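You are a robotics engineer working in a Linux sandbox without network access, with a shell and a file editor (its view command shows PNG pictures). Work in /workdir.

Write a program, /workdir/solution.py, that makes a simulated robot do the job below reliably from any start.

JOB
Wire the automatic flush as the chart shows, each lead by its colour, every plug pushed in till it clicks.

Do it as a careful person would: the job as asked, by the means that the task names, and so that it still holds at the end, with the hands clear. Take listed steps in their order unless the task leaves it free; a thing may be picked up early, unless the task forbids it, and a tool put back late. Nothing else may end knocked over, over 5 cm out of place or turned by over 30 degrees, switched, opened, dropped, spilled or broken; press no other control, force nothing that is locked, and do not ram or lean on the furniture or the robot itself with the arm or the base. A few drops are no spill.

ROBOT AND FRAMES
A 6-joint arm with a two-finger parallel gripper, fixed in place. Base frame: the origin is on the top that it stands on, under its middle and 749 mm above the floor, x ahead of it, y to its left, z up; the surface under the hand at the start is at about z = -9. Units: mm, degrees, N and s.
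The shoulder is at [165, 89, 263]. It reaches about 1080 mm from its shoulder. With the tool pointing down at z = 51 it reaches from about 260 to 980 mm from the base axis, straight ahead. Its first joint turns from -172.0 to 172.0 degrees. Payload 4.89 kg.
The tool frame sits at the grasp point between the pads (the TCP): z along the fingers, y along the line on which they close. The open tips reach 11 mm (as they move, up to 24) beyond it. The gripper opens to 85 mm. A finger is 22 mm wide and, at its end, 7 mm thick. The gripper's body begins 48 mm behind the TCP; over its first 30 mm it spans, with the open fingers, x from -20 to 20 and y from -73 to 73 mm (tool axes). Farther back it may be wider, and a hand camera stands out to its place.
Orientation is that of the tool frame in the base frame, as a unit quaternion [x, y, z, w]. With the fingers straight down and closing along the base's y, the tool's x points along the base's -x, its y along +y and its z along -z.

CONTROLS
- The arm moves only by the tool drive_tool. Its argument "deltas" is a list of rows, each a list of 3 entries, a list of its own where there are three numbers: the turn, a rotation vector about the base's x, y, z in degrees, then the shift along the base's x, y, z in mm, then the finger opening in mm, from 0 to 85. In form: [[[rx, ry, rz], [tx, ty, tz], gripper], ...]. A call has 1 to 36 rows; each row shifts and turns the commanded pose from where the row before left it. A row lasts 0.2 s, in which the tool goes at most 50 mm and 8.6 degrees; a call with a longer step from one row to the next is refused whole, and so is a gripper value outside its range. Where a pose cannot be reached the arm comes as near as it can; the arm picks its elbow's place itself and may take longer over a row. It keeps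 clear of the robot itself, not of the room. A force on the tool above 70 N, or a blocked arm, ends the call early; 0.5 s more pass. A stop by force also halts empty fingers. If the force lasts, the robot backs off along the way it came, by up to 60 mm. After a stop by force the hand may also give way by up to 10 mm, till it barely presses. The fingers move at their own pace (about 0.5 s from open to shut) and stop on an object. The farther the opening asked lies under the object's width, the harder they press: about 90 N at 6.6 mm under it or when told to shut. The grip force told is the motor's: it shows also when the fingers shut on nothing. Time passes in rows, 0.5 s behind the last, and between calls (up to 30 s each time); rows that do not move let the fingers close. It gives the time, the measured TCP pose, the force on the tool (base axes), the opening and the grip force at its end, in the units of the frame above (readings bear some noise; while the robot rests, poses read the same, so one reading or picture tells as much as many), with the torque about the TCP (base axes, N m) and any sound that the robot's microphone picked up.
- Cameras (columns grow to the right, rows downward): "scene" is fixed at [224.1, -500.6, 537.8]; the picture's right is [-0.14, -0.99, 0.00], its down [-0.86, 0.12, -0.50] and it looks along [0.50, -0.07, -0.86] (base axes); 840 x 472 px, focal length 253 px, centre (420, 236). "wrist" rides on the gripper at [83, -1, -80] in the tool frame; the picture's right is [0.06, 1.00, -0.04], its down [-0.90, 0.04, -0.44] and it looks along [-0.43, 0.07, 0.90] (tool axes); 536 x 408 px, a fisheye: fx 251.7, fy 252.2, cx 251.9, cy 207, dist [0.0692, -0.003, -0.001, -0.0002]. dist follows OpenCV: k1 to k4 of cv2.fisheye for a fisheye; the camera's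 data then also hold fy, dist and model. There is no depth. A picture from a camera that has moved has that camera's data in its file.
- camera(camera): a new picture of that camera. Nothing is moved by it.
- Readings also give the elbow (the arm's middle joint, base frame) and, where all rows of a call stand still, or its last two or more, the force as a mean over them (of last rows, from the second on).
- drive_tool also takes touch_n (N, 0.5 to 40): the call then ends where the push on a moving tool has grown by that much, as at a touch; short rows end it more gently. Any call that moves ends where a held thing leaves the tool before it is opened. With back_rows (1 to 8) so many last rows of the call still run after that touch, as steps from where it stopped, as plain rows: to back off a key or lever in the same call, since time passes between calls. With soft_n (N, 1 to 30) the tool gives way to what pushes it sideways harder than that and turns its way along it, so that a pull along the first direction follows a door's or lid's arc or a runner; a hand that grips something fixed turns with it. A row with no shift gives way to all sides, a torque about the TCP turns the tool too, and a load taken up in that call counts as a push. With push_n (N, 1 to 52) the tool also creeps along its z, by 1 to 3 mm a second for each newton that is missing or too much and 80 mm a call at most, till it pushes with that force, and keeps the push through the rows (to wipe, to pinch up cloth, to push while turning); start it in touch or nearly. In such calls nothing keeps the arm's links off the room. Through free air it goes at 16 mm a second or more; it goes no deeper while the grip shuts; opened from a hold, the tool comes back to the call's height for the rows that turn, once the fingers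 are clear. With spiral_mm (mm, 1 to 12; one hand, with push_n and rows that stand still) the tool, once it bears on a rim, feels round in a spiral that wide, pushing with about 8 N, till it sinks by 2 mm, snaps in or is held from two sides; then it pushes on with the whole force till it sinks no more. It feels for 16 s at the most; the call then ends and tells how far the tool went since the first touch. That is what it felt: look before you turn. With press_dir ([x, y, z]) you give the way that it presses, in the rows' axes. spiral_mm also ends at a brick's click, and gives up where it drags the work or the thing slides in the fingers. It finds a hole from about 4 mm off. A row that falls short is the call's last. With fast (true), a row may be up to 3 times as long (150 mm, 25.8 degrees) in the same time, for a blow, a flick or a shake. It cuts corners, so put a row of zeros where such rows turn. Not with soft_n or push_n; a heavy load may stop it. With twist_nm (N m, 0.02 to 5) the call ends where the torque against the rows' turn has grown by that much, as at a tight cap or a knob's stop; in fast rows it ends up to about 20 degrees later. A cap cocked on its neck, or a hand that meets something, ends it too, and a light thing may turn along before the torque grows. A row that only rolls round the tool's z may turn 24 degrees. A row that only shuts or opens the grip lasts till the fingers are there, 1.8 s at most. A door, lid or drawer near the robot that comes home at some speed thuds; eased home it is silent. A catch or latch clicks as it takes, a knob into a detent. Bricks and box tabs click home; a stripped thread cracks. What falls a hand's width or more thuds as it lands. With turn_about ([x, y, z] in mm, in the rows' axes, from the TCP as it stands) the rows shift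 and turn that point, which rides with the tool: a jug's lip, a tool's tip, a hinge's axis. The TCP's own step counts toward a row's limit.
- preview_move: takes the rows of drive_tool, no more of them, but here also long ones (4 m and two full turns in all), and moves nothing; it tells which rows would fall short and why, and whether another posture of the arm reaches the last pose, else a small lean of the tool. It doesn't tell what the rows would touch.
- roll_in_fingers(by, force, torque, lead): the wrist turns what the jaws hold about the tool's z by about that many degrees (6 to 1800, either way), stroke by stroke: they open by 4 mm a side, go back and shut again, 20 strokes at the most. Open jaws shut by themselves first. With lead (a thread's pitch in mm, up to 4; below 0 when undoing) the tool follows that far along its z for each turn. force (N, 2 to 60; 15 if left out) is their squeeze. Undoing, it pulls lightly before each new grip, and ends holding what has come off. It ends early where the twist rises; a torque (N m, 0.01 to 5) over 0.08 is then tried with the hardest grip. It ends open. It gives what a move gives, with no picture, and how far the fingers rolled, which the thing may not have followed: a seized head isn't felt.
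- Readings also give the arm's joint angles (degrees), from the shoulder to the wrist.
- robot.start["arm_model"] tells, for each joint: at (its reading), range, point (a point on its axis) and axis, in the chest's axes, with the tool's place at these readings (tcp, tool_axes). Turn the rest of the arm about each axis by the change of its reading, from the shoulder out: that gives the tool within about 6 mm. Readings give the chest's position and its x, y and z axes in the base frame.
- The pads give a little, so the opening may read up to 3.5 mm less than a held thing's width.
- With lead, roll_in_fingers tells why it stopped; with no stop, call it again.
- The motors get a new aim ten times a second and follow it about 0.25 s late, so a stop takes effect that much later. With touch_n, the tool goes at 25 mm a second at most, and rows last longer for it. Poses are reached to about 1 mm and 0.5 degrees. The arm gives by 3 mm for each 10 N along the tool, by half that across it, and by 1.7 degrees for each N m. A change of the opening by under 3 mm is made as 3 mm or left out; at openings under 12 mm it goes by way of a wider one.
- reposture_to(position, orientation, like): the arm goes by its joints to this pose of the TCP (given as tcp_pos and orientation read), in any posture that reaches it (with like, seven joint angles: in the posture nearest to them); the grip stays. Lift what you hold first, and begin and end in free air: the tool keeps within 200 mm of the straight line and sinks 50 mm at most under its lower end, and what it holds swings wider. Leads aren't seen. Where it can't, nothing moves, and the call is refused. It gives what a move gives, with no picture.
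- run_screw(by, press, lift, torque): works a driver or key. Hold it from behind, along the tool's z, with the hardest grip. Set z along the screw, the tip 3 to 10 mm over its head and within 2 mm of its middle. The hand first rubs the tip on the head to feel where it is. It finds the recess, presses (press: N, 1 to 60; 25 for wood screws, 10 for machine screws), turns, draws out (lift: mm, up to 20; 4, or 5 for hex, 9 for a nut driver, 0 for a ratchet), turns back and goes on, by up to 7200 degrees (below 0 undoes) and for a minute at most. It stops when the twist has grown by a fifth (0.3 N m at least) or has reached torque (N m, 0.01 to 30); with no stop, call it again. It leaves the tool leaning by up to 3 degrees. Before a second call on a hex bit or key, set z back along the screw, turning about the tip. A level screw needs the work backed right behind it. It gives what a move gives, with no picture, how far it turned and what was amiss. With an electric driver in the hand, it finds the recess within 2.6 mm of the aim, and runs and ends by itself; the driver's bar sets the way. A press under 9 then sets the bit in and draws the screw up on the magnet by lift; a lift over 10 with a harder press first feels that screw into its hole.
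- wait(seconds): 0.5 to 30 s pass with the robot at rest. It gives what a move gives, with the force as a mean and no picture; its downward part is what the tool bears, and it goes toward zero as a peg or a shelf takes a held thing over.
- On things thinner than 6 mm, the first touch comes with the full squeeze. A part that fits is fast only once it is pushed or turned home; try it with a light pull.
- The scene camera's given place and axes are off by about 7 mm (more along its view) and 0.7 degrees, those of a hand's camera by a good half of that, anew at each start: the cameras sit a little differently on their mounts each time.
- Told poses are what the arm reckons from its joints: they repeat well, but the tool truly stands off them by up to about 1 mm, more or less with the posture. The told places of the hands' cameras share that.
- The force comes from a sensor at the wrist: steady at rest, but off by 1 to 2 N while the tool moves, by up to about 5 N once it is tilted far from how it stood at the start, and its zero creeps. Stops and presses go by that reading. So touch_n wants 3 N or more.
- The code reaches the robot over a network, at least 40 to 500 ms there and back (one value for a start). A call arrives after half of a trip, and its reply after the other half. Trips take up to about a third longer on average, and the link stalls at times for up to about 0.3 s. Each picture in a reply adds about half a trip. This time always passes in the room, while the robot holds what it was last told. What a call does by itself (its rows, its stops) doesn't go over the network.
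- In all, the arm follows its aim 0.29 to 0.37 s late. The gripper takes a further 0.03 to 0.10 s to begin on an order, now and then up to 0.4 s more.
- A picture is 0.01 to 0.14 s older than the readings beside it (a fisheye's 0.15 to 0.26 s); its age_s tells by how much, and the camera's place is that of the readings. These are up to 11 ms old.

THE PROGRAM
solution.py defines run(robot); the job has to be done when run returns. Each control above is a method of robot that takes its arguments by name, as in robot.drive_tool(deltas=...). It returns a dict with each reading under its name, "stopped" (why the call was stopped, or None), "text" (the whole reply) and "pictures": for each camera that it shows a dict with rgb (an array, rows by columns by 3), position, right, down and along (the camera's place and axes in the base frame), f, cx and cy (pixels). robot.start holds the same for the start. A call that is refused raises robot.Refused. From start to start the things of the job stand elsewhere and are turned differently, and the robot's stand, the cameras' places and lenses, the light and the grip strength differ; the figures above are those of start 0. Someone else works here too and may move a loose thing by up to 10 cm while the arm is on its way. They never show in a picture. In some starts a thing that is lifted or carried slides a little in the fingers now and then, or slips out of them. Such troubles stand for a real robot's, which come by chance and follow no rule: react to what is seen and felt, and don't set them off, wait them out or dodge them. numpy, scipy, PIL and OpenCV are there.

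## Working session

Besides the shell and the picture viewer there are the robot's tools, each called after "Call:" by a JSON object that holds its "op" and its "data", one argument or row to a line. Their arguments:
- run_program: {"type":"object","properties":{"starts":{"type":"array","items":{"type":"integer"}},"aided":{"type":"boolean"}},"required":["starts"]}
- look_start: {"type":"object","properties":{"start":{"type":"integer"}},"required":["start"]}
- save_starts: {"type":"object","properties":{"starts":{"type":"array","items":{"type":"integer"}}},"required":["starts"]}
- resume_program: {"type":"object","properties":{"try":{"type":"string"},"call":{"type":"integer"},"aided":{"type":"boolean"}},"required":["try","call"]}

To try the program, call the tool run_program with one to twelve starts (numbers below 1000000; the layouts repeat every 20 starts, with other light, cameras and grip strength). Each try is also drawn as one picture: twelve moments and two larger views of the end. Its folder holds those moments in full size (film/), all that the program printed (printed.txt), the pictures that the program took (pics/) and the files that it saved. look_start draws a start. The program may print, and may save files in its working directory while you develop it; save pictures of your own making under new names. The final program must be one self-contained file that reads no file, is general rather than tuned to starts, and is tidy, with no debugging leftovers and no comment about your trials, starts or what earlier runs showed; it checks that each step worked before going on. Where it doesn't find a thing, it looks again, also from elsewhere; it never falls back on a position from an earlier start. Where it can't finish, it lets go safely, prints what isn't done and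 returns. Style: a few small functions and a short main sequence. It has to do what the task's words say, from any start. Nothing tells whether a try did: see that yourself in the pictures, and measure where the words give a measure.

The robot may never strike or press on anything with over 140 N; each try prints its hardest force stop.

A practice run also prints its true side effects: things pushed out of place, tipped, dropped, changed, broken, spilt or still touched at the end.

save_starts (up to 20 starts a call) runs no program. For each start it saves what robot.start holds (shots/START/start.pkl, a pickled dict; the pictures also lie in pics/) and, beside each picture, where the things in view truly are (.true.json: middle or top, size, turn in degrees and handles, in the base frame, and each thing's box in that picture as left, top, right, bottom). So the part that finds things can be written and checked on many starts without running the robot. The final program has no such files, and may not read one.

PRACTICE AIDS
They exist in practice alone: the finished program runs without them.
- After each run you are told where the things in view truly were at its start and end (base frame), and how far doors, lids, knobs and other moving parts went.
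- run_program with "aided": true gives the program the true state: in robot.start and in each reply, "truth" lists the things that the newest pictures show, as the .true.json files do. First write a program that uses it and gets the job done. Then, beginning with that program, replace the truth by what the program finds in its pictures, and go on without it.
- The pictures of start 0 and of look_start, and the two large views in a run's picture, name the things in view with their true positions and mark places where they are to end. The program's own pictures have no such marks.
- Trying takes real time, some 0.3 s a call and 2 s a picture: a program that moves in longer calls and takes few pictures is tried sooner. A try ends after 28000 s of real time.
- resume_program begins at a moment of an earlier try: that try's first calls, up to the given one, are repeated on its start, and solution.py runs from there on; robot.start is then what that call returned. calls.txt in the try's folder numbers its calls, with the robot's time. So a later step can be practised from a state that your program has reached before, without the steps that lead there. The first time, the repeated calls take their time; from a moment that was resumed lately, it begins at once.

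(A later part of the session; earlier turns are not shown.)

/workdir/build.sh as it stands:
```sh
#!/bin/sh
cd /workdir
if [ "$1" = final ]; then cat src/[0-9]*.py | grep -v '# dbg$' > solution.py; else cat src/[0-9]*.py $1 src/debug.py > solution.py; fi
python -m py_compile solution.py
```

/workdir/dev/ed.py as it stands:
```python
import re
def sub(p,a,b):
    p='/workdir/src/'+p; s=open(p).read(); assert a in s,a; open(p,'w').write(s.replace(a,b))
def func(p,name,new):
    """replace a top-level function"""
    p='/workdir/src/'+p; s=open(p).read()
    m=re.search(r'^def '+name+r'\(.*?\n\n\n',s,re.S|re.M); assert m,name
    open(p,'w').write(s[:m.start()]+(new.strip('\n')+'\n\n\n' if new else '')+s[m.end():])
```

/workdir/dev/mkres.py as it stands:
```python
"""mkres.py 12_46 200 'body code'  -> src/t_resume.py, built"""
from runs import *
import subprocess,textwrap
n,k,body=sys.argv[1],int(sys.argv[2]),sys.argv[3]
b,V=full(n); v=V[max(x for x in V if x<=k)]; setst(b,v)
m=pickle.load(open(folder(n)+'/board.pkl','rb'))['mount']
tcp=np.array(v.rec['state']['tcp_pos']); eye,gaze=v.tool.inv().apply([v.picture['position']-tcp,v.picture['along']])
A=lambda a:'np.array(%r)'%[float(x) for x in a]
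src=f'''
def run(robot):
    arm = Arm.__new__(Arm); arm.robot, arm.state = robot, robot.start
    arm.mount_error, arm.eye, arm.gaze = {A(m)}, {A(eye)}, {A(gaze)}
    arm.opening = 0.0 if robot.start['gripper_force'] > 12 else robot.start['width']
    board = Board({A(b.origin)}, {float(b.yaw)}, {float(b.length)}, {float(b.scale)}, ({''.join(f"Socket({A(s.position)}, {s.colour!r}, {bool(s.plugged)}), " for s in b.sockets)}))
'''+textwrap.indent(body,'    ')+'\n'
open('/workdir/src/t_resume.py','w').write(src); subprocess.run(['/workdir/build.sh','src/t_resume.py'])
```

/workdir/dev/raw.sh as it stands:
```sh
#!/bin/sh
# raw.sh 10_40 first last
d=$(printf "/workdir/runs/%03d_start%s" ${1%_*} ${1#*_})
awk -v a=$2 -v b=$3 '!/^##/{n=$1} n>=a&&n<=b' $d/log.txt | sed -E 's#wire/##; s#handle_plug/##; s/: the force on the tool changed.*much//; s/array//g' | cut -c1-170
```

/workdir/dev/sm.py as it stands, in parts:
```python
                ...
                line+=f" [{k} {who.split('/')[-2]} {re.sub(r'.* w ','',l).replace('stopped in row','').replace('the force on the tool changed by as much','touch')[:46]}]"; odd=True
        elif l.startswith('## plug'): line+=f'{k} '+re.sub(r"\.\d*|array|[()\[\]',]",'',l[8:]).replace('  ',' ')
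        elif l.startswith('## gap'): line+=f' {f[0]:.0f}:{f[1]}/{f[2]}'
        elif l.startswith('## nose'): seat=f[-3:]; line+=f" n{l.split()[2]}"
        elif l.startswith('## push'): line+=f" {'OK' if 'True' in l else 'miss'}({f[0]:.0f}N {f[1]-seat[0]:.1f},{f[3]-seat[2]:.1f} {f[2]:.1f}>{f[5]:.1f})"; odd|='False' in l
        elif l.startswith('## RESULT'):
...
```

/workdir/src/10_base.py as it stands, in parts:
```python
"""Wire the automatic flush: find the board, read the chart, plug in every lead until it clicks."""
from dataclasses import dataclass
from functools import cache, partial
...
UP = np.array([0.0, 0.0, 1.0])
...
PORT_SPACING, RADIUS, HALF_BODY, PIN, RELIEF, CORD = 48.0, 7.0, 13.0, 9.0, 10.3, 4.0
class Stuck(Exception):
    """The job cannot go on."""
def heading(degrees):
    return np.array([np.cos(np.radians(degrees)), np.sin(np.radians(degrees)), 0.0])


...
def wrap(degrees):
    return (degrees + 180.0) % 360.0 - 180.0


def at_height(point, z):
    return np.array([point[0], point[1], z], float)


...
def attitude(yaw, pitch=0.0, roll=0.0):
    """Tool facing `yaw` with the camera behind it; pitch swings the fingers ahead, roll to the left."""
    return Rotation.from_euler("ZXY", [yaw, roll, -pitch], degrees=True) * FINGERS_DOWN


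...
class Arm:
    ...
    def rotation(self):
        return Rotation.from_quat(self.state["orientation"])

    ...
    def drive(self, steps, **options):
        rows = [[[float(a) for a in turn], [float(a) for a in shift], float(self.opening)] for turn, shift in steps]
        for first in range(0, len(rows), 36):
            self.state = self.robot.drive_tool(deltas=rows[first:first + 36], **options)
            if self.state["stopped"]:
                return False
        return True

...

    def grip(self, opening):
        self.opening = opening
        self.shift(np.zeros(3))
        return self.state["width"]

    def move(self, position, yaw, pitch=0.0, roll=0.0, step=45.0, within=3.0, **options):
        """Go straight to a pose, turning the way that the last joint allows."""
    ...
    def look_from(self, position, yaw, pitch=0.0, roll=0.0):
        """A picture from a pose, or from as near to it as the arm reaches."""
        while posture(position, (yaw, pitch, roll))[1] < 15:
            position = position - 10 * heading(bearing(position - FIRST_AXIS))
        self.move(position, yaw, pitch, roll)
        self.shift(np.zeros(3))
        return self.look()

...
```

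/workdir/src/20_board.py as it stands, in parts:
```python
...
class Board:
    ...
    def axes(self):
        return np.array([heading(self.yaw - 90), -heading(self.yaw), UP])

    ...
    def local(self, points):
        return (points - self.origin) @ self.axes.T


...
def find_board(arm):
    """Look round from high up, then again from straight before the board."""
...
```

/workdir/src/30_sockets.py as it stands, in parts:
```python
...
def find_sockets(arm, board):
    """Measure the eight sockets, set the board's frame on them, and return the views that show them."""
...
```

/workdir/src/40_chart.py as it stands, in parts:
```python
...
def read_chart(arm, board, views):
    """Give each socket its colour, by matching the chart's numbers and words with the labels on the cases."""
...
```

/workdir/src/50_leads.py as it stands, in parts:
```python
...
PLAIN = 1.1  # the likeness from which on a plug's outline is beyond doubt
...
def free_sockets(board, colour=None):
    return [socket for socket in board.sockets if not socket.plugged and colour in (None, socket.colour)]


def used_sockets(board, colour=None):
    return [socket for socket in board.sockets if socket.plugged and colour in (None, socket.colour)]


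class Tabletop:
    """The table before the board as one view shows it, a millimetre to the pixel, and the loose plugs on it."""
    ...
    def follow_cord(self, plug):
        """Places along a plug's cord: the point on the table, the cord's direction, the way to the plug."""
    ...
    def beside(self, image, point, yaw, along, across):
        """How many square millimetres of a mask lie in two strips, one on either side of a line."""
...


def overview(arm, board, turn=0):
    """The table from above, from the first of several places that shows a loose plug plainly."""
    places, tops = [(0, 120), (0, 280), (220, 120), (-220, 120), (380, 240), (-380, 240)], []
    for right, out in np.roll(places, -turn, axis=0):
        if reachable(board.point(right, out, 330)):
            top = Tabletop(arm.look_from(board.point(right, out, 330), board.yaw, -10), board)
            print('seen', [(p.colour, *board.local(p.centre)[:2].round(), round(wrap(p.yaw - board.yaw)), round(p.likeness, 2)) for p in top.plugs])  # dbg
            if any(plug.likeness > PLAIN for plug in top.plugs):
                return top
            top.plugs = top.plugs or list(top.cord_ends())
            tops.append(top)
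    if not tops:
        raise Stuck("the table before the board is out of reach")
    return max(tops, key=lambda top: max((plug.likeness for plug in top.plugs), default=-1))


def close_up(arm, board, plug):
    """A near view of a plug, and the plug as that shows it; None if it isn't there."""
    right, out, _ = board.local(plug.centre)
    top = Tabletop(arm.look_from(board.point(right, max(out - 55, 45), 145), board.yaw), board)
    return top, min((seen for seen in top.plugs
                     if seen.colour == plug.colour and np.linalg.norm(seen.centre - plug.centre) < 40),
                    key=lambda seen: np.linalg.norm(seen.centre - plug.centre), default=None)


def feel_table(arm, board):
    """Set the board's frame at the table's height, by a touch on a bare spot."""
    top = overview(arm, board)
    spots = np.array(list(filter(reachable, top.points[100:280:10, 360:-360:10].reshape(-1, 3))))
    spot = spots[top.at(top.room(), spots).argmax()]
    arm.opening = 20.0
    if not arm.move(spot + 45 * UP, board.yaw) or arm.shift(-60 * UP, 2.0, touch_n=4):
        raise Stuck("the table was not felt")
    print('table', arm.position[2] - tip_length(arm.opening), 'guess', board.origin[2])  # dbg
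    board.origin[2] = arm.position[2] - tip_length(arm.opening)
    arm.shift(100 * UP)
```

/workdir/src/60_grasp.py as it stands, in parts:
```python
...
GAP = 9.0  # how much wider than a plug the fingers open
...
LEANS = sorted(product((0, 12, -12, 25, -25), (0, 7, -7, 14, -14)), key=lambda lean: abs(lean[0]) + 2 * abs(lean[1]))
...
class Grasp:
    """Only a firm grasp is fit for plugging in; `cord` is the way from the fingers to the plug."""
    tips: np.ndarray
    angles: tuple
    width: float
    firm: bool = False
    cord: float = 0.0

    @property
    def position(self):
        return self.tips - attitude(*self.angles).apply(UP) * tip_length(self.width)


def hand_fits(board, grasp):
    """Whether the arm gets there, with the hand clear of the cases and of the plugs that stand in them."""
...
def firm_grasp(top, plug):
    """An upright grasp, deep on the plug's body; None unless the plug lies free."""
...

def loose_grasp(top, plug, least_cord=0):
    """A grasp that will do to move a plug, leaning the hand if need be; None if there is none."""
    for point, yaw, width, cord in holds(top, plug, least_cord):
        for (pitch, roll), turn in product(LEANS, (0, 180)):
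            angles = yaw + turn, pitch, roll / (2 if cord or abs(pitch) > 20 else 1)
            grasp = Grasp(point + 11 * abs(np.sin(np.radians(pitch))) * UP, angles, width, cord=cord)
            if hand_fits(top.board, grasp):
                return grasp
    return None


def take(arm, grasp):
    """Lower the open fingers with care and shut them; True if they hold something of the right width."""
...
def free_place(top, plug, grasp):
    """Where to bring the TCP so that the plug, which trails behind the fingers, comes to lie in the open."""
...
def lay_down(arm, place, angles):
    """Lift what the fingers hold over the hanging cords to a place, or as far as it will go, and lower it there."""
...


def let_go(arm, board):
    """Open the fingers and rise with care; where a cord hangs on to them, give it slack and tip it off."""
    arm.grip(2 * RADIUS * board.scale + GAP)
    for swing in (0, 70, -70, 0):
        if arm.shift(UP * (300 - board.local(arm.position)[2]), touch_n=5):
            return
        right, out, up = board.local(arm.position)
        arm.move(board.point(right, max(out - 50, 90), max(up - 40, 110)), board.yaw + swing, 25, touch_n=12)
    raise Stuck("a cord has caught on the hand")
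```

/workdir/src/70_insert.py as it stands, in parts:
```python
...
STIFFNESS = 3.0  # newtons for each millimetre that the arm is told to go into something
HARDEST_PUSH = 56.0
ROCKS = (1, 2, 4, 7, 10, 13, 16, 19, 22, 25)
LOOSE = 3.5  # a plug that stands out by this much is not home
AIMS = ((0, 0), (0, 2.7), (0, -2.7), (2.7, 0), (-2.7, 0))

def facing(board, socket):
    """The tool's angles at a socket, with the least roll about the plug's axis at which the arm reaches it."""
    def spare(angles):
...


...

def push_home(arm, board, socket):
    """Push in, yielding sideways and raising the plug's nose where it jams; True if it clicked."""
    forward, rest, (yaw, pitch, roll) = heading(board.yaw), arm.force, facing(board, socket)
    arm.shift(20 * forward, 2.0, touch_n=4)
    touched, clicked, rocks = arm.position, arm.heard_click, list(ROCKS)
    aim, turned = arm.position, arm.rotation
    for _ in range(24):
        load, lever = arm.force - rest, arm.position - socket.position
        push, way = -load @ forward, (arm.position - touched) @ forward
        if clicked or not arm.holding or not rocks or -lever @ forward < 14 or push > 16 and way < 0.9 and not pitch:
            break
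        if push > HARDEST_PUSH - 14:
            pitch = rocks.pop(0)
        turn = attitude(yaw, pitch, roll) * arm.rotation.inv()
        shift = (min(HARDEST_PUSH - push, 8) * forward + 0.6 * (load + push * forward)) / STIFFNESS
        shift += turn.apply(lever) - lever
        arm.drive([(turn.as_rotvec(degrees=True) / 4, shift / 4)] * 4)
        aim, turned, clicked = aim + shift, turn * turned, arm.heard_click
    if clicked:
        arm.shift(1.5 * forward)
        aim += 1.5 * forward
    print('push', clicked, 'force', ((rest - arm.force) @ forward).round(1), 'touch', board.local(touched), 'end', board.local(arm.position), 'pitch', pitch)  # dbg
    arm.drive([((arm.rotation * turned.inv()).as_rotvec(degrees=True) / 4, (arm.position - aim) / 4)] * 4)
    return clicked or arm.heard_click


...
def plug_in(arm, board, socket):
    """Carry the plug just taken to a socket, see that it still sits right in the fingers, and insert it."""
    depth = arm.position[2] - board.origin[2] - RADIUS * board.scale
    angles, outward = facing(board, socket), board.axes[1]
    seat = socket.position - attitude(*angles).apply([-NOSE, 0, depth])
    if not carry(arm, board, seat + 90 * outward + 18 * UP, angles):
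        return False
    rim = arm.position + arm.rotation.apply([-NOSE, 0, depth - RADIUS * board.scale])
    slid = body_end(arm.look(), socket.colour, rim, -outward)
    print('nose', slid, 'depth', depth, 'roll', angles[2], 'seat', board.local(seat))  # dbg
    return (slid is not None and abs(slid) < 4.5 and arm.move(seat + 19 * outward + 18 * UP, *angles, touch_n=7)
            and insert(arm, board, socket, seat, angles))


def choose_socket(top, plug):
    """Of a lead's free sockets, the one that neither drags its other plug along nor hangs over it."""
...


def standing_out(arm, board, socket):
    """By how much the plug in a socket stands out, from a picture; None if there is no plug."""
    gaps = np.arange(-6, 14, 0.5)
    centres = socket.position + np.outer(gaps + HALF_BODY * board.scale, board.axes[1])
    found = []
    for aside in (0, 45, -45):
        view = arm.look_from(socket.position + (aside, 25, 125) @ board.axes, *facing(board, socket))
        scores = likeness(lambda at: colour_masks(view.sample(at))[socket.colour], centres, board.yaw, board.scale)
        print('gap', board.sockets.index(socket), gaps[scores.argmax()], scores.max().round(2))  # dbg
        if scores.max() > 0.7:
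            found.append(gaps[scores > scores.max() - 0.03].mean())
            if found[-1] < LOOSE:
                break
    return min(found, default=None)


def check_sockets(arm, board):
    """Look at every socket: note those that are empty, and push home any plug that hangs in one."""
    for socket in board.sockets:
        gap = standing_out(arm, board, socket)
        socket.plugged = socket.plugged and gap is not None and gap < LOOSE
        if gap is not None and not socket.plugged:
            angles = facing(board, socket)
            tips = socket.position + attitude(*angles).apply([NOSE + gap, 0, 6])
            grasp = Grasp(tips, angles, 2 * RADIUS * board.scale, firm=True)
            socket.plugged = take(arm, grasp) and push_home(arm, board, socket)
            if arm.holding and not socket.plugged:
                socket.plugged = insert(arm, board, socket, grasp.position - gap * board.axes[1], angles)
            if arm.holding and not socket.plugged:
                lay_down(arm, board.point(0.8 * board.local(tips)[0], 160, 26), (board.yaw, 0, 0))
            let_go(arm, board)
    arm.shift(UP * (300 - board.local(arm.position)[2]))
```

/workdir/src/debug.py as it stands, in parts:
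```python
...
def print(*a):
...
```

```bash
cd /workdir/dev; python - <<'E'
from ed import *
sub('60_grasp.py','''    cord: float = 0.0
''','''    cord: float = 0.0
    effort: float = 0.0
''')
func('60_grasp.py','holds','''
def holds(top, plug):
    """Upright grasps on the plug's upper half, above any loose cords, and along its own cord."""
    width, others, tethered = 2 * RADIUS * top.board.scale, top.others(plug), top.tethered()
    covered = top.beside(top.coloured - top.masks[plug.colour], plug.centre, plug.yaw, (-12, 12), (0.5, 4)) > 5
    for ahead in (0, -7, 7, -13, 13) if plug.likeness else ():
        tips = at_height(plug.centre + ahead * heading(plug.yaw), top.board.origin[2] + CORD + 0.3)
        fenced = top.beside(tethered, tips, plug.yaw, (-18, 15), (width / 2 + 3, width / 2 + 14)) > 11
        if top.beside(others, tips, plug.yaw, (-12, 13), (width / 2, width / 2 + 13)) < 3:
            yield Grasp(tips, (plug.yaw, 0, 0), width, effort=abs(ahead) + 250 * covered + 130 * fenced)
    clutter = top.coloured + others
    for point, yaw, length in list(top.follow_cord(plug))[3:]:
        crowded = top.beside(clutter, point, yaw, (-12, 13), (6, 17)) > 11
        yield Grasp(point + 0.3 * UP, (yaw + 180, 0, 0), CORD, cord=length, effort=length + 330 * crowded)
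''')
func('60_grasp.py','loose_grasp','''
def times_near(point, tried):
    return sum(np.linalg.norm(point - other) < 25 for other in tried)


def loose_grasp(top, plug, tried):
    """The easiest grasp that will do to move a plug, away from places tried in vain; the hand leans if need be."""
    grasps = [replace(grasp, effort=grasp.effort + 150 * times_near(grasp.tips, tried)) for grasp in holds(top, plug)]
    for grasp, (pitch, roll), turn in product(sorted(grasps, key=lambda grasp: grasp.effort), LEANS, (0, 180)):
        leaning = replace(grasp, tips=grasp.tips + 11 * abs(np.sin(np.radians(pitch))) * UP,
                          angles=(grasp.angles[0] + turn, pitch, roll / (2 if grasp.cord or abs(pitch) > 20 else 1)))
        if hand_fits(top.board, leaning):
            return leaning
    return None
''')
sub('10_base.py','from dataclasses import dataclass','from dataclasses import dataclass, replace')
func('60_grasp.py','let_go','''
def let_go(arm, board):
    """Open the fingers and rise with care; where a cord hangs on to them, give it slack and tip it off."""
    arm.grip(2 * RADIUS * board.scale + GAP)
    arm.shift(50 * UP, touch_n=5)
    if board.local(arm.position)[1] > 85 or abs(wrap(arm.angles[0] - board.yaw)) < 2:
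        arm.grip(70.0)
    for swing in (0, 70, -70, 0):
        if arm.shift(UP * (300 - board.local(arm.position)[2]), touch_n=5):
            return
        right, out, up = board.local(arm.position)
        arm.move(board.point(right, max(out - 50, 90), max(up - 40, 110)), board.yaw + swing, 25, touch_n=12)
        arm.grip(85.0)
    raise Stuck("a cord has caught on the hand")
''')
func('70_insert.py','push_home','''
def push_home(arm, board, socket, entered=False):
    """Push in, yielding sideways and raising the plug's nose where it jams; True if it clicked."""
    forward, rest, (yaw, pitch, roll) = heading(board.yaw), arm.force, facing(board, socket)
    arm.shift(20 * forward, 2.0, touch_n=4)
    touched, clicked, rocks = arm.position, arm.heard_click, list(ROCKS[:3] if entered else ROCKS)
    aim, turned = arm.position, arm.rotation
    for _ in range(28):
        load, lever = arm.force - rest, arm.position - socket.position
        push, entered = -load @ forward, entered or (arm.position - touched) @ forward > 0.9
        if clicked or not rocks or not arm.holding or -lever @ forward < SLID_THROUGH or push > 16 and not entered:
            break
        if push > HARDEST_PUSH - 14:
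            pitch = rocks.pop(0)
        turn = attitude(yaw, pitch, roll) * arm.rotation.inv()
        shift = (min(HARDEST_PUSH - push, 8) * forward + 0.6 * (load + push * forward)) / STIFFNESS
        shift += turn.apply(lever) - lever
        if not arm.nudge(turn, shift):
            return arm.heard_click
        aim, turned, clicked = aim + shift, turn * turned, arm.heard_click
    if clicked and arm.shift(1.5 * forward):
        aim += 1.5 * forward
    print('push', clicked, 'force', ((rest - arm.force) @ forward).round(1), 'touch', board.local(touched), 'end', board.local(arm.position), 'pitch', pitch)  # dbg
    if not arm.state["stopped"]:
        arm.nudge(arm.rotation * turned.inv(), arm.position - aim)
    return clicked or arm.heard_click


def press_from_behind(arm, board, socket):
    """Push in a plug that hangs in its socket, with the fingers shut behind its body; True if it is home."""
    angles, home = facing(board, socket), 2 * HALF_BODY * board.scale + 11
    grasp = Grasp(socket.position + attitude(*angles).apply([home + PIN * board.scale, 0, 6]), angles, CORD + 1)
    return take(arm, grasp) and (push_home(arm, board, socket, entered=True)
                                 or abs((arm.position - socket.position) @ board.axes[1] - home) < 2)
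''')
func('70_insert.py','insert','''
def insert(arm, board, socket, seat):
    """Offer the held plug to the socket, round about its middle if need be; True if it clicked home."""
    angles, outward = facing(board, socket), board.axes[1]
    for aside, up in AIMS:
        if not (arm.holding and arm.move(seat + (aside, 17, up) @ board.axes, *angles, within=1.0, touch_n=25)):
            break
        if push_home(arm, board, socket):
            return True
        if arm.holding and (arm.position - socket.position) @ outward < SLID_THROUGH + 1:
            let_go(arm, board)
            if press_from_behind(arm, board, socket):
                return True
            break
        arm.shift(25 * outward, 4.0)
    arm.shift(25 * outward, 4.0)
    arm.shift(50 * outward + 18 * UP, touch_n=7)
    return False
''')
sub('70_insert.py','insert(arm, board, socket, seat, angles))','insert(arm, board, socket, seat))')
sub('70_insert.py','''ROCKS = (1, 2, 4, 7, 10, 13, 16, 19, 22, 25)
''','''ROCKS = (1, 2, 4, 7, 10, 13, 16, 19, 22, 25)  # degrees: a plug whose cord lifts its tail is taken nose down
SLID_THROUGH = 15.0  # the TCP comes this near to a socket only where the plug slides in the fingers
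''')
sub('70_insert.py','((0, 0), (0, 2.7), (0, -2.7), (2.7, 0), (-2.7, 0))','((0, 0), (0, 2.7), (0, -2.7), (2.7, 0), (-2.7, 0), (0, 5.4))')
sub('70_insert.py','''    gaps = np.arange(-6, 14, 0.5)
    centres = socket.position + np.outer''','''    gaps = np.arange(-4, 14, 0.5)
    centres = socket.position + 0.6 * RADIUS * UP + np.outer''')
func('70_insert.py','check_sockets','''
def check_sockets(arm, board):
    """Look at every socket: note those that are empty, and push home any plug that hangs in one."""
    for socket in board.sockets:
        gap = standing_out(arm, board, socket)
        socket.plugged = socket.plugged and gap is not None and gap < LOOSE
        if gap is not None and not socket.plugged:
            socket.plugged = press_from_behind(arm, board, socket)
            if arm.holding and not socket.plugged and arm.shift(40 * board.axes[1], 4.0):
                lay_down(arm, board.point(0.8 * board.local(socket.position)[0], 160, 26), (board.yaw, 0, 0))
            let_go(arm, board)
    arm.shift(UP * (300 - board.local(arm.position)[2]))
''')
sub('10_base.py','''    def grip(self, opening):''','''    def nudge(self, turn, offset):
        return self.drive([(turn.as_rotvec(degrees=True) / 4, offset / 4)] * 4)

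    def grip(self, opening):''')
sub('10_base.py','''        self.move(position, yaw, pitch, roll)
        self.shift(np.zeros(3))''','''        self.move(position, yaw, pitch, roll)
        self.shift(np.zeros(3))''')
E
cat > ../src/80_main.py <<'E'
# ---------------------------------------------------------------- the job

ROUNDS = 45


def next_plug(top, tried):
    """First a lead that is begun, then plugs that lie against the board, then the nearest that lies free."""
    def effort(plug):
        out = top.board.local(plug.centre)[1]
        grasp = firm_grasp(top, plug) or loose_grasp(top, plug, tried[plug.colour])
        hindrance = 1000 if not grasp else 0 if grasp.firm else grasp.effort / 2 + (80 if out > 70 else -220)
        return (out + hindrance - 500 * len(used_sockets(top.board, plug.colour))
                + 80 * len(tried[plug.colour]) + 150 * (plug.likeness < PLAIN))
    return min(top.plugs, key=effort)


def choose_grasp(arm, top, plug, tried):
    """Look closely at a plug and pick a grasp; a plug that isn't there at first is looked for anew."""
    near, seen = close_up(arm, top.board, plug)
    print('near', seen and (seen.colour, top.board.local(seen.centre)[:2], wrap(seen.yaw - top.board.yaw), int(100 * seen.likeness)))  # dbg
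    if not seen:
        return loose_grasp(top, plug, tried) if times_near(plug.centre, tried) else None
    firm = firm_grasp(near, seen) if times_near(seen.centre, tried) < 2 else None
    close, far = loose_grasp(near, seen, tried), loose_grasp(top, plug, tried)
    return firm or (far if not close or far and far.cord and far.effort + 60 < close.effort else close)


def handle_plug(arm, top, plug, tried):
    """Plug one plug in, or else lay it where it is easier to take; True if it went in."""
    socket, grasp = choose_socket(top, plug), choose_grasp(arm, top, plug, tried)
    print('plug', plug.colour, grasp and (grasp.angles[1:], grasp.firm, grasp.cord, 'e', grasp.effort), 'to', top.board.sockets.index(socket))  # dbg
    tried.append(grasp.tips if grasp else plug.centre)
    if not grasp:
        return False
    if take(arm, grasp):
        socket.plugged = grasp.firm and plug_in(arm, top.board, socket)
        if arm.holding and not socket.plugged:
            lay_down(arm, free_place(top, plug, grasp), (arm.angles[0], *grasp.angles[1:]))
    let_go(arm, top.board)
    return socket.plugged


def wire(arm, board):
    """Go on until every socket holds a plug that has clicked and still looks home."""
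    _pickle.dump({**vars(board), 'sockets': [vars(s) for s in board.sockets], 'mount': arm.mount_error}, open('board.pkl', 'wb'))  # dbg
    tried = defaultdict(list)
    for _ in range(ROUNDS):
        if _ > 26: break  # dbg
        top = overview(arm, board, max(0, sum(map(len, tried.values())) - 5))
        if top.plugs:
            plug = next_plug(top, tried)
            if handle_plug(arm, top, plug, tried[plug.colour]):
                tried.clear()
            print('RESULT', plug.colour, not tried, ''.join(str(int(s.plugged)) for s in board.sockets), arm.state['time_s'])  # dbg
        if not free_sockets(board) or not any(plug.likeness > PLAIN for plug in top.plugs):
            check_sockets(arm, board)
        if not free_sockets(board):
            return
    raise Stuck("these plugs are not in: " + ", ".join(socket.colour for socket in free_sockets(board)))


def run(robot):
    arm, board = Arm(robot), None
    try:
        board = find_board(arm)
        read_chart(arm, board, find_sockets(arm, board))
        feel_table(arm, board)
        wire(arm, board)
        print("All eight plugs have clicked home.")
    except (Stuck, robot.Refused) as reason:
        print("The wiring is not done:", reason)
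        if arm.holding:
            with suppress(Stuck, robot.Refused):
                lay_down(arm, board.point(board.local(arm.position)[0], 160, 26), (board.yaw, 0, 0))
                let_go(arm, board)
E
python - <<'E'
from ed import *
sub('10_base.py','from dataclasses','from collections import defaultdict\nfrom contextlib import suppress\nfrom dataclasses')
sub('50_leads.py','''    right, out, _ = board.local(plug.centre)
    top = Tabletop(arm''','''    right, out, _ = board.local(plug.centre)
    top = Tabletop(arm''')
sub('50_leads.py','''(380, 240), (-380, 240)], []
''','''(380, 240), (-380, 240)], []
    arm.opening = 23.0
''')
sub('50_leads.py','''    arm.opening = 20.0
''','')
s=open('sm.py').read()
s=s.replace("""elif l.startswith('## plug'): line+=f'{k} '+re""","""elif l.startswith('## plug') or l.startswith('## near'): line+=(f'{k} ' if 'near' in l else ' ')+re""")
s=s.replace("""{f[2]:.1f}>{f[5]:.1f})"; odd|='False' in l""","""{f[2]:.1f}>{f[5]:.1f}{' p%d'%f[7] if len(f)>7 and f[7] else ''})"; odd|='False' in l or len(f)>7 and f[7]>2""")
open('sm.py','w').write(s)
E
python mkres.py 12_46 272 '
top = overview(arm, board); g = choose_grasp(arm, top, next_plug(top, defaultdict(list)), [])
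take(arm, g)
Arm.holding = property(lambda s: s.state["width"] > 0.2 and s.opening < s.state["width"])
arm.grip(12.0); arm.shift(np.zeros(3))
board.sockets[5].plugged = plug_in(arm, board, board.sockets[5]); let_go(arm, board); wire(arm, board)'
```

```text
(no output)
```

Call:
{"op": "resume_program", "data": {
  "try": "012_start46",
  "call": 272,
  "aided": true
}}

```text
start 46: the program ran to its end; ended at 863 s after 128 calls; force stops 0; side effects: none; picture: runs/022_start46/film.png
truly, at the start (base frame, mm): yellow lead middle [236.0, -645.0, 3.0]; yellow plug middle [194.0, -475.0, 6.0], turned 5.0 degrees; yellow plug middle [303.0, -537.0, 6.0], turned -11.0 degrees; red lead middle [226.0, -283.0, 2.0]; red plug middle [156.0, -392.0, 6.0], turned -38.0 degrees; red plug middle [231.0, -444.0, 6.0], turned -179.0 degrees; green lead middle [311.0, -300.0, 2.0]; green plug middle [264.0, -450.0, 6.0], turned -1.0 degrees; green plug middle [330.0, -432.0, 6.0], turned -19.0 degrees; blue lead middle [241.0, -810.0, 3.0]; blue plug middle [242.0, -666.0, 6.0], turned -161.0 degrees; blue plug middle [266.0, -678.0, 7.0], turned -56.0 degrees
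truly, at the end (base frame, mm): yellow lead middle [259.0, -431.0, 22.0]; yellow plug middle [382.0, -316.0, 50.0], turned -87.0 degrees; yellow plug middle [376.0, -447.0, 50.0], turned -83.0 degrees; red lead middle [288.0, -350.0, 28.0]; red plug middle [388.0, -166.0, 50.0], turned 83.0 degrees; red plug middle [374.0, -496.0, 50.0], turned -123.0 degrees; green lead middle [300.0, -660.0, 30.0]; green plug middle [371.0, -545.0, 50.0], turned -83.0 degrees; green plug middle [358.0, -874.0, 50.0], turned 86.0 degrees; blue lead middle [242.0, -643.0, 22.0]; blue plug middle [365.0, -725.0, 50.0], turned -91.0 degrees; blue plug middle [370.0, -594.0, 50.0], turned -94.0 degrees; carton of fuses middle [582.0, -1034.0, 69.0], turned -21.0 degrees; wiring chart middle [608.0, -588.0, 131.0], turned -86.0 degrees
```

```bash
cd /workdir; dev/raw.sh 22_46 16 62 | sed -E 's/q7 [0-9.-]+ //; s/ T  / /; s/ T \[[^]]*\]//; s#plug_in/##; s#insert/##'; python dev/sm.py 22_46
```

```text
16 PIC 2 look
## nose -0.5 depth 19.60392910334911 roll 0 seat [73.24 21.63 70.91]
17 move 638.1 [343.0, -592.7, 87.3] F [-1.3, -0.2, -0.2] g 17 w 14.4  
18 move 639.7 [345.1, -591.9, 70.0] F [-1.1, 0.2, -0.2] g 16 w 14.4  
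19 push_home/shift 641.8 [354.5, -592.6, 69.5] F [0.9, -1.4, 0.5] g 16 w 14.0 stopped in row 7 a 
20 push_home/nudge 643.4 [354.6, -592.7, 69.6] F [-6.3, 1.0, 2.2] g 17 w 14.0  
21 push_home/nudge 645.0 [355.3, -592.6, 70.0] F [-10.0, 1.3, 2.3] g 17 w 14.0  
22 push_home/nudge 646.7 [356.2, -592.6, 69.7] F [-13.9, 0.9, -0.5] g 16 w 14.0  
23 push_home/nudge 648.3 [356.7, -592.9, 69.8] F [-20.8, 0.7, 0.2] g 16 w 14.0  
24 push_home/nudge 649.9 [358.6, -593.3, 70.3] F [-21.6, 3.0, 0.7] g 17 w 14.0  
25 push_home/nudge 651.5 [360.7, -593.0, 70.4] F [-23.1, 0.8, 0.4] g 17 w 14.0  
26 push_home/nudge 653.1 [363.3, -593.3, 70.2] F [-23.8, 1.8, 0.0] g 17 w 14.0  
27 push_home/nudge 654.7 [366.0, -593.1, 70.0] F [-24.0, 1.8, -0.5] g 17 w 14.0  
28 push_home/nudge 656.3 [369.3, -593.2, 69.9] F [-23.4, 1.8, -0.8] g 17 w 14.0  
## push False force 22.3 touch [73.42 29.32 70.92] end [73.4  14.51 71.32] pitch 0
29 push_home/nudge 657.9 [369.7, -593.1, 69.9] F [2.2, -2.7, -3.4] g 17 w 14.0  
30 let_go/grip/shift 659.6 [369.7, -593.2, 69.9] F [-0.91, 0.27, 0.07] g 0 w 22.7  
31 let_go/shift 662.4 [368.5, -592.7, 120.0] F [-1.8, 0.5, 0.1] g 0 w 22.7  
32 let_go/grip/shift 663.8 [368.4, -592.7, 120.0] F [-1.71, 0.44, 0.2] g 0 w 69.8  
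33 let_go/shift 671.7 [368.8, -592.7, 298.4] F [-1.0, -0.1, 0.0] g 0 w 69.8  
34 press_from_behind/take/move 673.1 [337.0, -592.4, 189.0] F [-0.8, -1.0, 0.7] g 0 w 16.6  
35 press_from_behind/take/move 674.4 [337.7, -591.3, 138.9] F [-1.2, 0.1, 0.3] g 0 w 16.6  
36 press_from_behind/take/move 677.2 [336.2, -591.6, 88.6] F [-0.1, -0.7, 0.9] g 0 w 16.6  
37 press_from_behind/take/move 679.8 [337.0, -591.6, 68.8] F [-0.9, -0.3, 0.6] g 0 w 16.6  
38 press_from_behind/take/grip/shift 681.0 [337.0, -591.6, 68.8] F [-0.71, -0.09, 0.69] g 64 w 7.2  
39 press_from_behind/push_home/shift 682.2 [337.0, -591.6, 68.8] F [-1.3, -0.3, 0.5] g 64 w 7.2 stopped in row 3 a 
40 press_from_behind/push_home/nudge 683.8 [337.1, -591.6, 68.9] F [-8.6, -0.1, 1.4] g 64 w 7.2  
41 press_from_behind/push_home/nudge 685.4 [337.1, -591.7, 68.9] F [-15.1, 1.4, 2.3] g 64 w 7.2  
42 press_from_behind/push_home/nudge 687.0 [337.1, -591.7, 68.8] F [-23.2, 1.7, 3.2] g 64 w 7.2  
43 press_from_behind/push_home/nudge 688.6 [338.4, -592.3, 68.1] F [-25.8, 2.6, 2.2] g 64 w 7.2  
44 press_from_behind/push_home/nudge 690.3 [338.8, -592.2, 68.1] F [-34.6, 1.2, 1.6] g 64 w 7.2  
45 press_from_behind/push_home/nudge 691.9 [338.8, -592.0, 68.2] F [-38.7, 1.3, 2.0] g 64 w 7.2  
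46 press_from_behind/push_home/nudge 693.6 [339.0, -592.0, 68.4] F [-47.5, 4.1, 3.3] g 64 w 7.2  
47 press_from_behind/push_home/nudge 695.3 [342.3, -592.1, 67.1] F [-43.4, 1.5, 0.6] g 64 w 7.2  {'heard': 'snap'}
48 press_from_behind/push_home/shift 696.3 [342.3, -592.1, 67.0] F [-46.8, 1.1, 0.7] g 64 w 7.2  
## push True force 46.1 touch [73.15 46.85 70.22] end [73.43 41.53 68.42] pitch 1
49 press_from_behind/push_home/nudge 698.9 [342.3, -592.2, 67.0] F [0.0, 0.2, 0.8] g 64 w 7.2  
50 let_go/grip/shift 701.0 [342.3, -592.3, 67.7] F [-1.25, -0.02, 0.78] g 0 w 22.7  
51 let_go/shift 703.8 [342.3, -592.1, 117.2] F [-0.7, -0.1, 0.5] g 0 w 22.7  
52 let_go/grip/shift 705.2 [342.3, -592.1, 117.2] F [-0.67, -0.1, 0.6] g 0 w 70.9  
53 let_go/shift 713.4 [341.4, -591.9, 299.2] F [-1.6, -0.2, 0.2] g 0 w 70.9  
54 overview/look_from/move 714.8 [266.7, -515.8, 328.3] F [-0.6, -1.0, -0.7] g 0 w 23.0  
55 overview/look_from/shift 715.8 [266.7, -515.7, 328.3] F [-0.53, -1.03, -0.29] g 0 w 23.0  
56 PIC 3 overview/look_from/look
## seen [('blue', -78.0, 237.0, 115, 1.28)]
57 choose_grasp/close_up/look_from/move 718.2 [208.9, -435.0, 143.9] F [-1.2, -0.2, 0.6] g 0 w 23.0  
58 choose_grasp/close_up/look_from/shift 719.2 [208.9, -434.7, 143.9] F [-0.93, -0.55, 0.98] g 0 w 23.0  
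59 PIC 4 choose_grasp/close_up/look_from/look
## near ('blue', ([-76.9 , 235.95]), 114.51320878827636, 132)
## plug blue ((0, 0.0), False, 0.0, 'e', 7) to 6
60 take/move 726.6 [151.7, -429.1, 146.7] F [-0.6, -0.3, 0.7] g 0 w 23.0  
61 take/move 727.8 [151.8, -427.8, 98.5] F [-1.4, -0.5, 0.4] g 0 w 23.0  
62 take/move 730.7 [151.4, -427.0, 47.1] F [-0.9, 0.4, 0.7] g 0 w 23.0  
== 22_46
6 blue -90 306 100 132 w14.0 n-0.5 miss(22N 0.2,0.0 29.3>14.5) w7.2 OK(46N -0.1,-0.7 46.9>41.5 p1)59 blue -76 235 114 132 blue 0 0 False 0 e 7 to 6 w13.7 x
78 blue -40 270 151 132 blue 0 0 True 0 e 0 to 6 w13.7 n-0.25 OK(28N 0.1,-0.6 29.6>21.5) 
```

```bash
cd /workdir/dev; grep '## gap' ../runs/022_start46/log.txt | tr '\n' ' '; python - <<'E'
from ed import *
func('70_insert.py','press_from_behind','''
def press_from_behind(arm, board, socket):
    """Push in a plug that hangs in its socket, with the fingers shut behind its body; True if it clicked."""
    angles, behind = facing(board, socket), (2 * HALF_BODY + PIN) * board.scale + 11
    grasp = Grasp(socket.position + attitude(*angles).apply([behind, 0, 6]), angles, CORD + 1)
    return take(arm, grasp) and push_home(arm, board, socket, entered=True)
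''')
func('70_insert.py','check_sockets','''
def check_sockets(arm, board):
    """Look at every socket: note those that are empty, and press on any plug that may not be home."""
    for socket in board.sockets:
        gap = standing_out(arm, board, socket)
        if gap is None:
            socket.plugged = False
        elif gap >= LOOSE or not socket.plugged:
            clicked = press_from_behind(arm, board, socket)
            withstood = arm.holding and (arm.position - socket.position) @ board.axes[1] > 2 * HALF_BODY
            socket.plugged = clicked or withstood and (socket.plugged or gap < LOOSE)
            let_go(arm, board)
    arm.shift(UP * (300 - board.local(arm.position)[2]))
''')
E
cd ..; ./build.sh
```

```text
## gap 0 -4.0 1.09 ## gap 1 0.0 1.23 ## gap 2 -0.5 1.23 ## gap 3 -0.5 1.28 ## gap 4 0.5 1.27 ## gap 5 -0.5 1.27 ## gap 6 1.5 0.93 ## gap 7 0.0 1.21 
```

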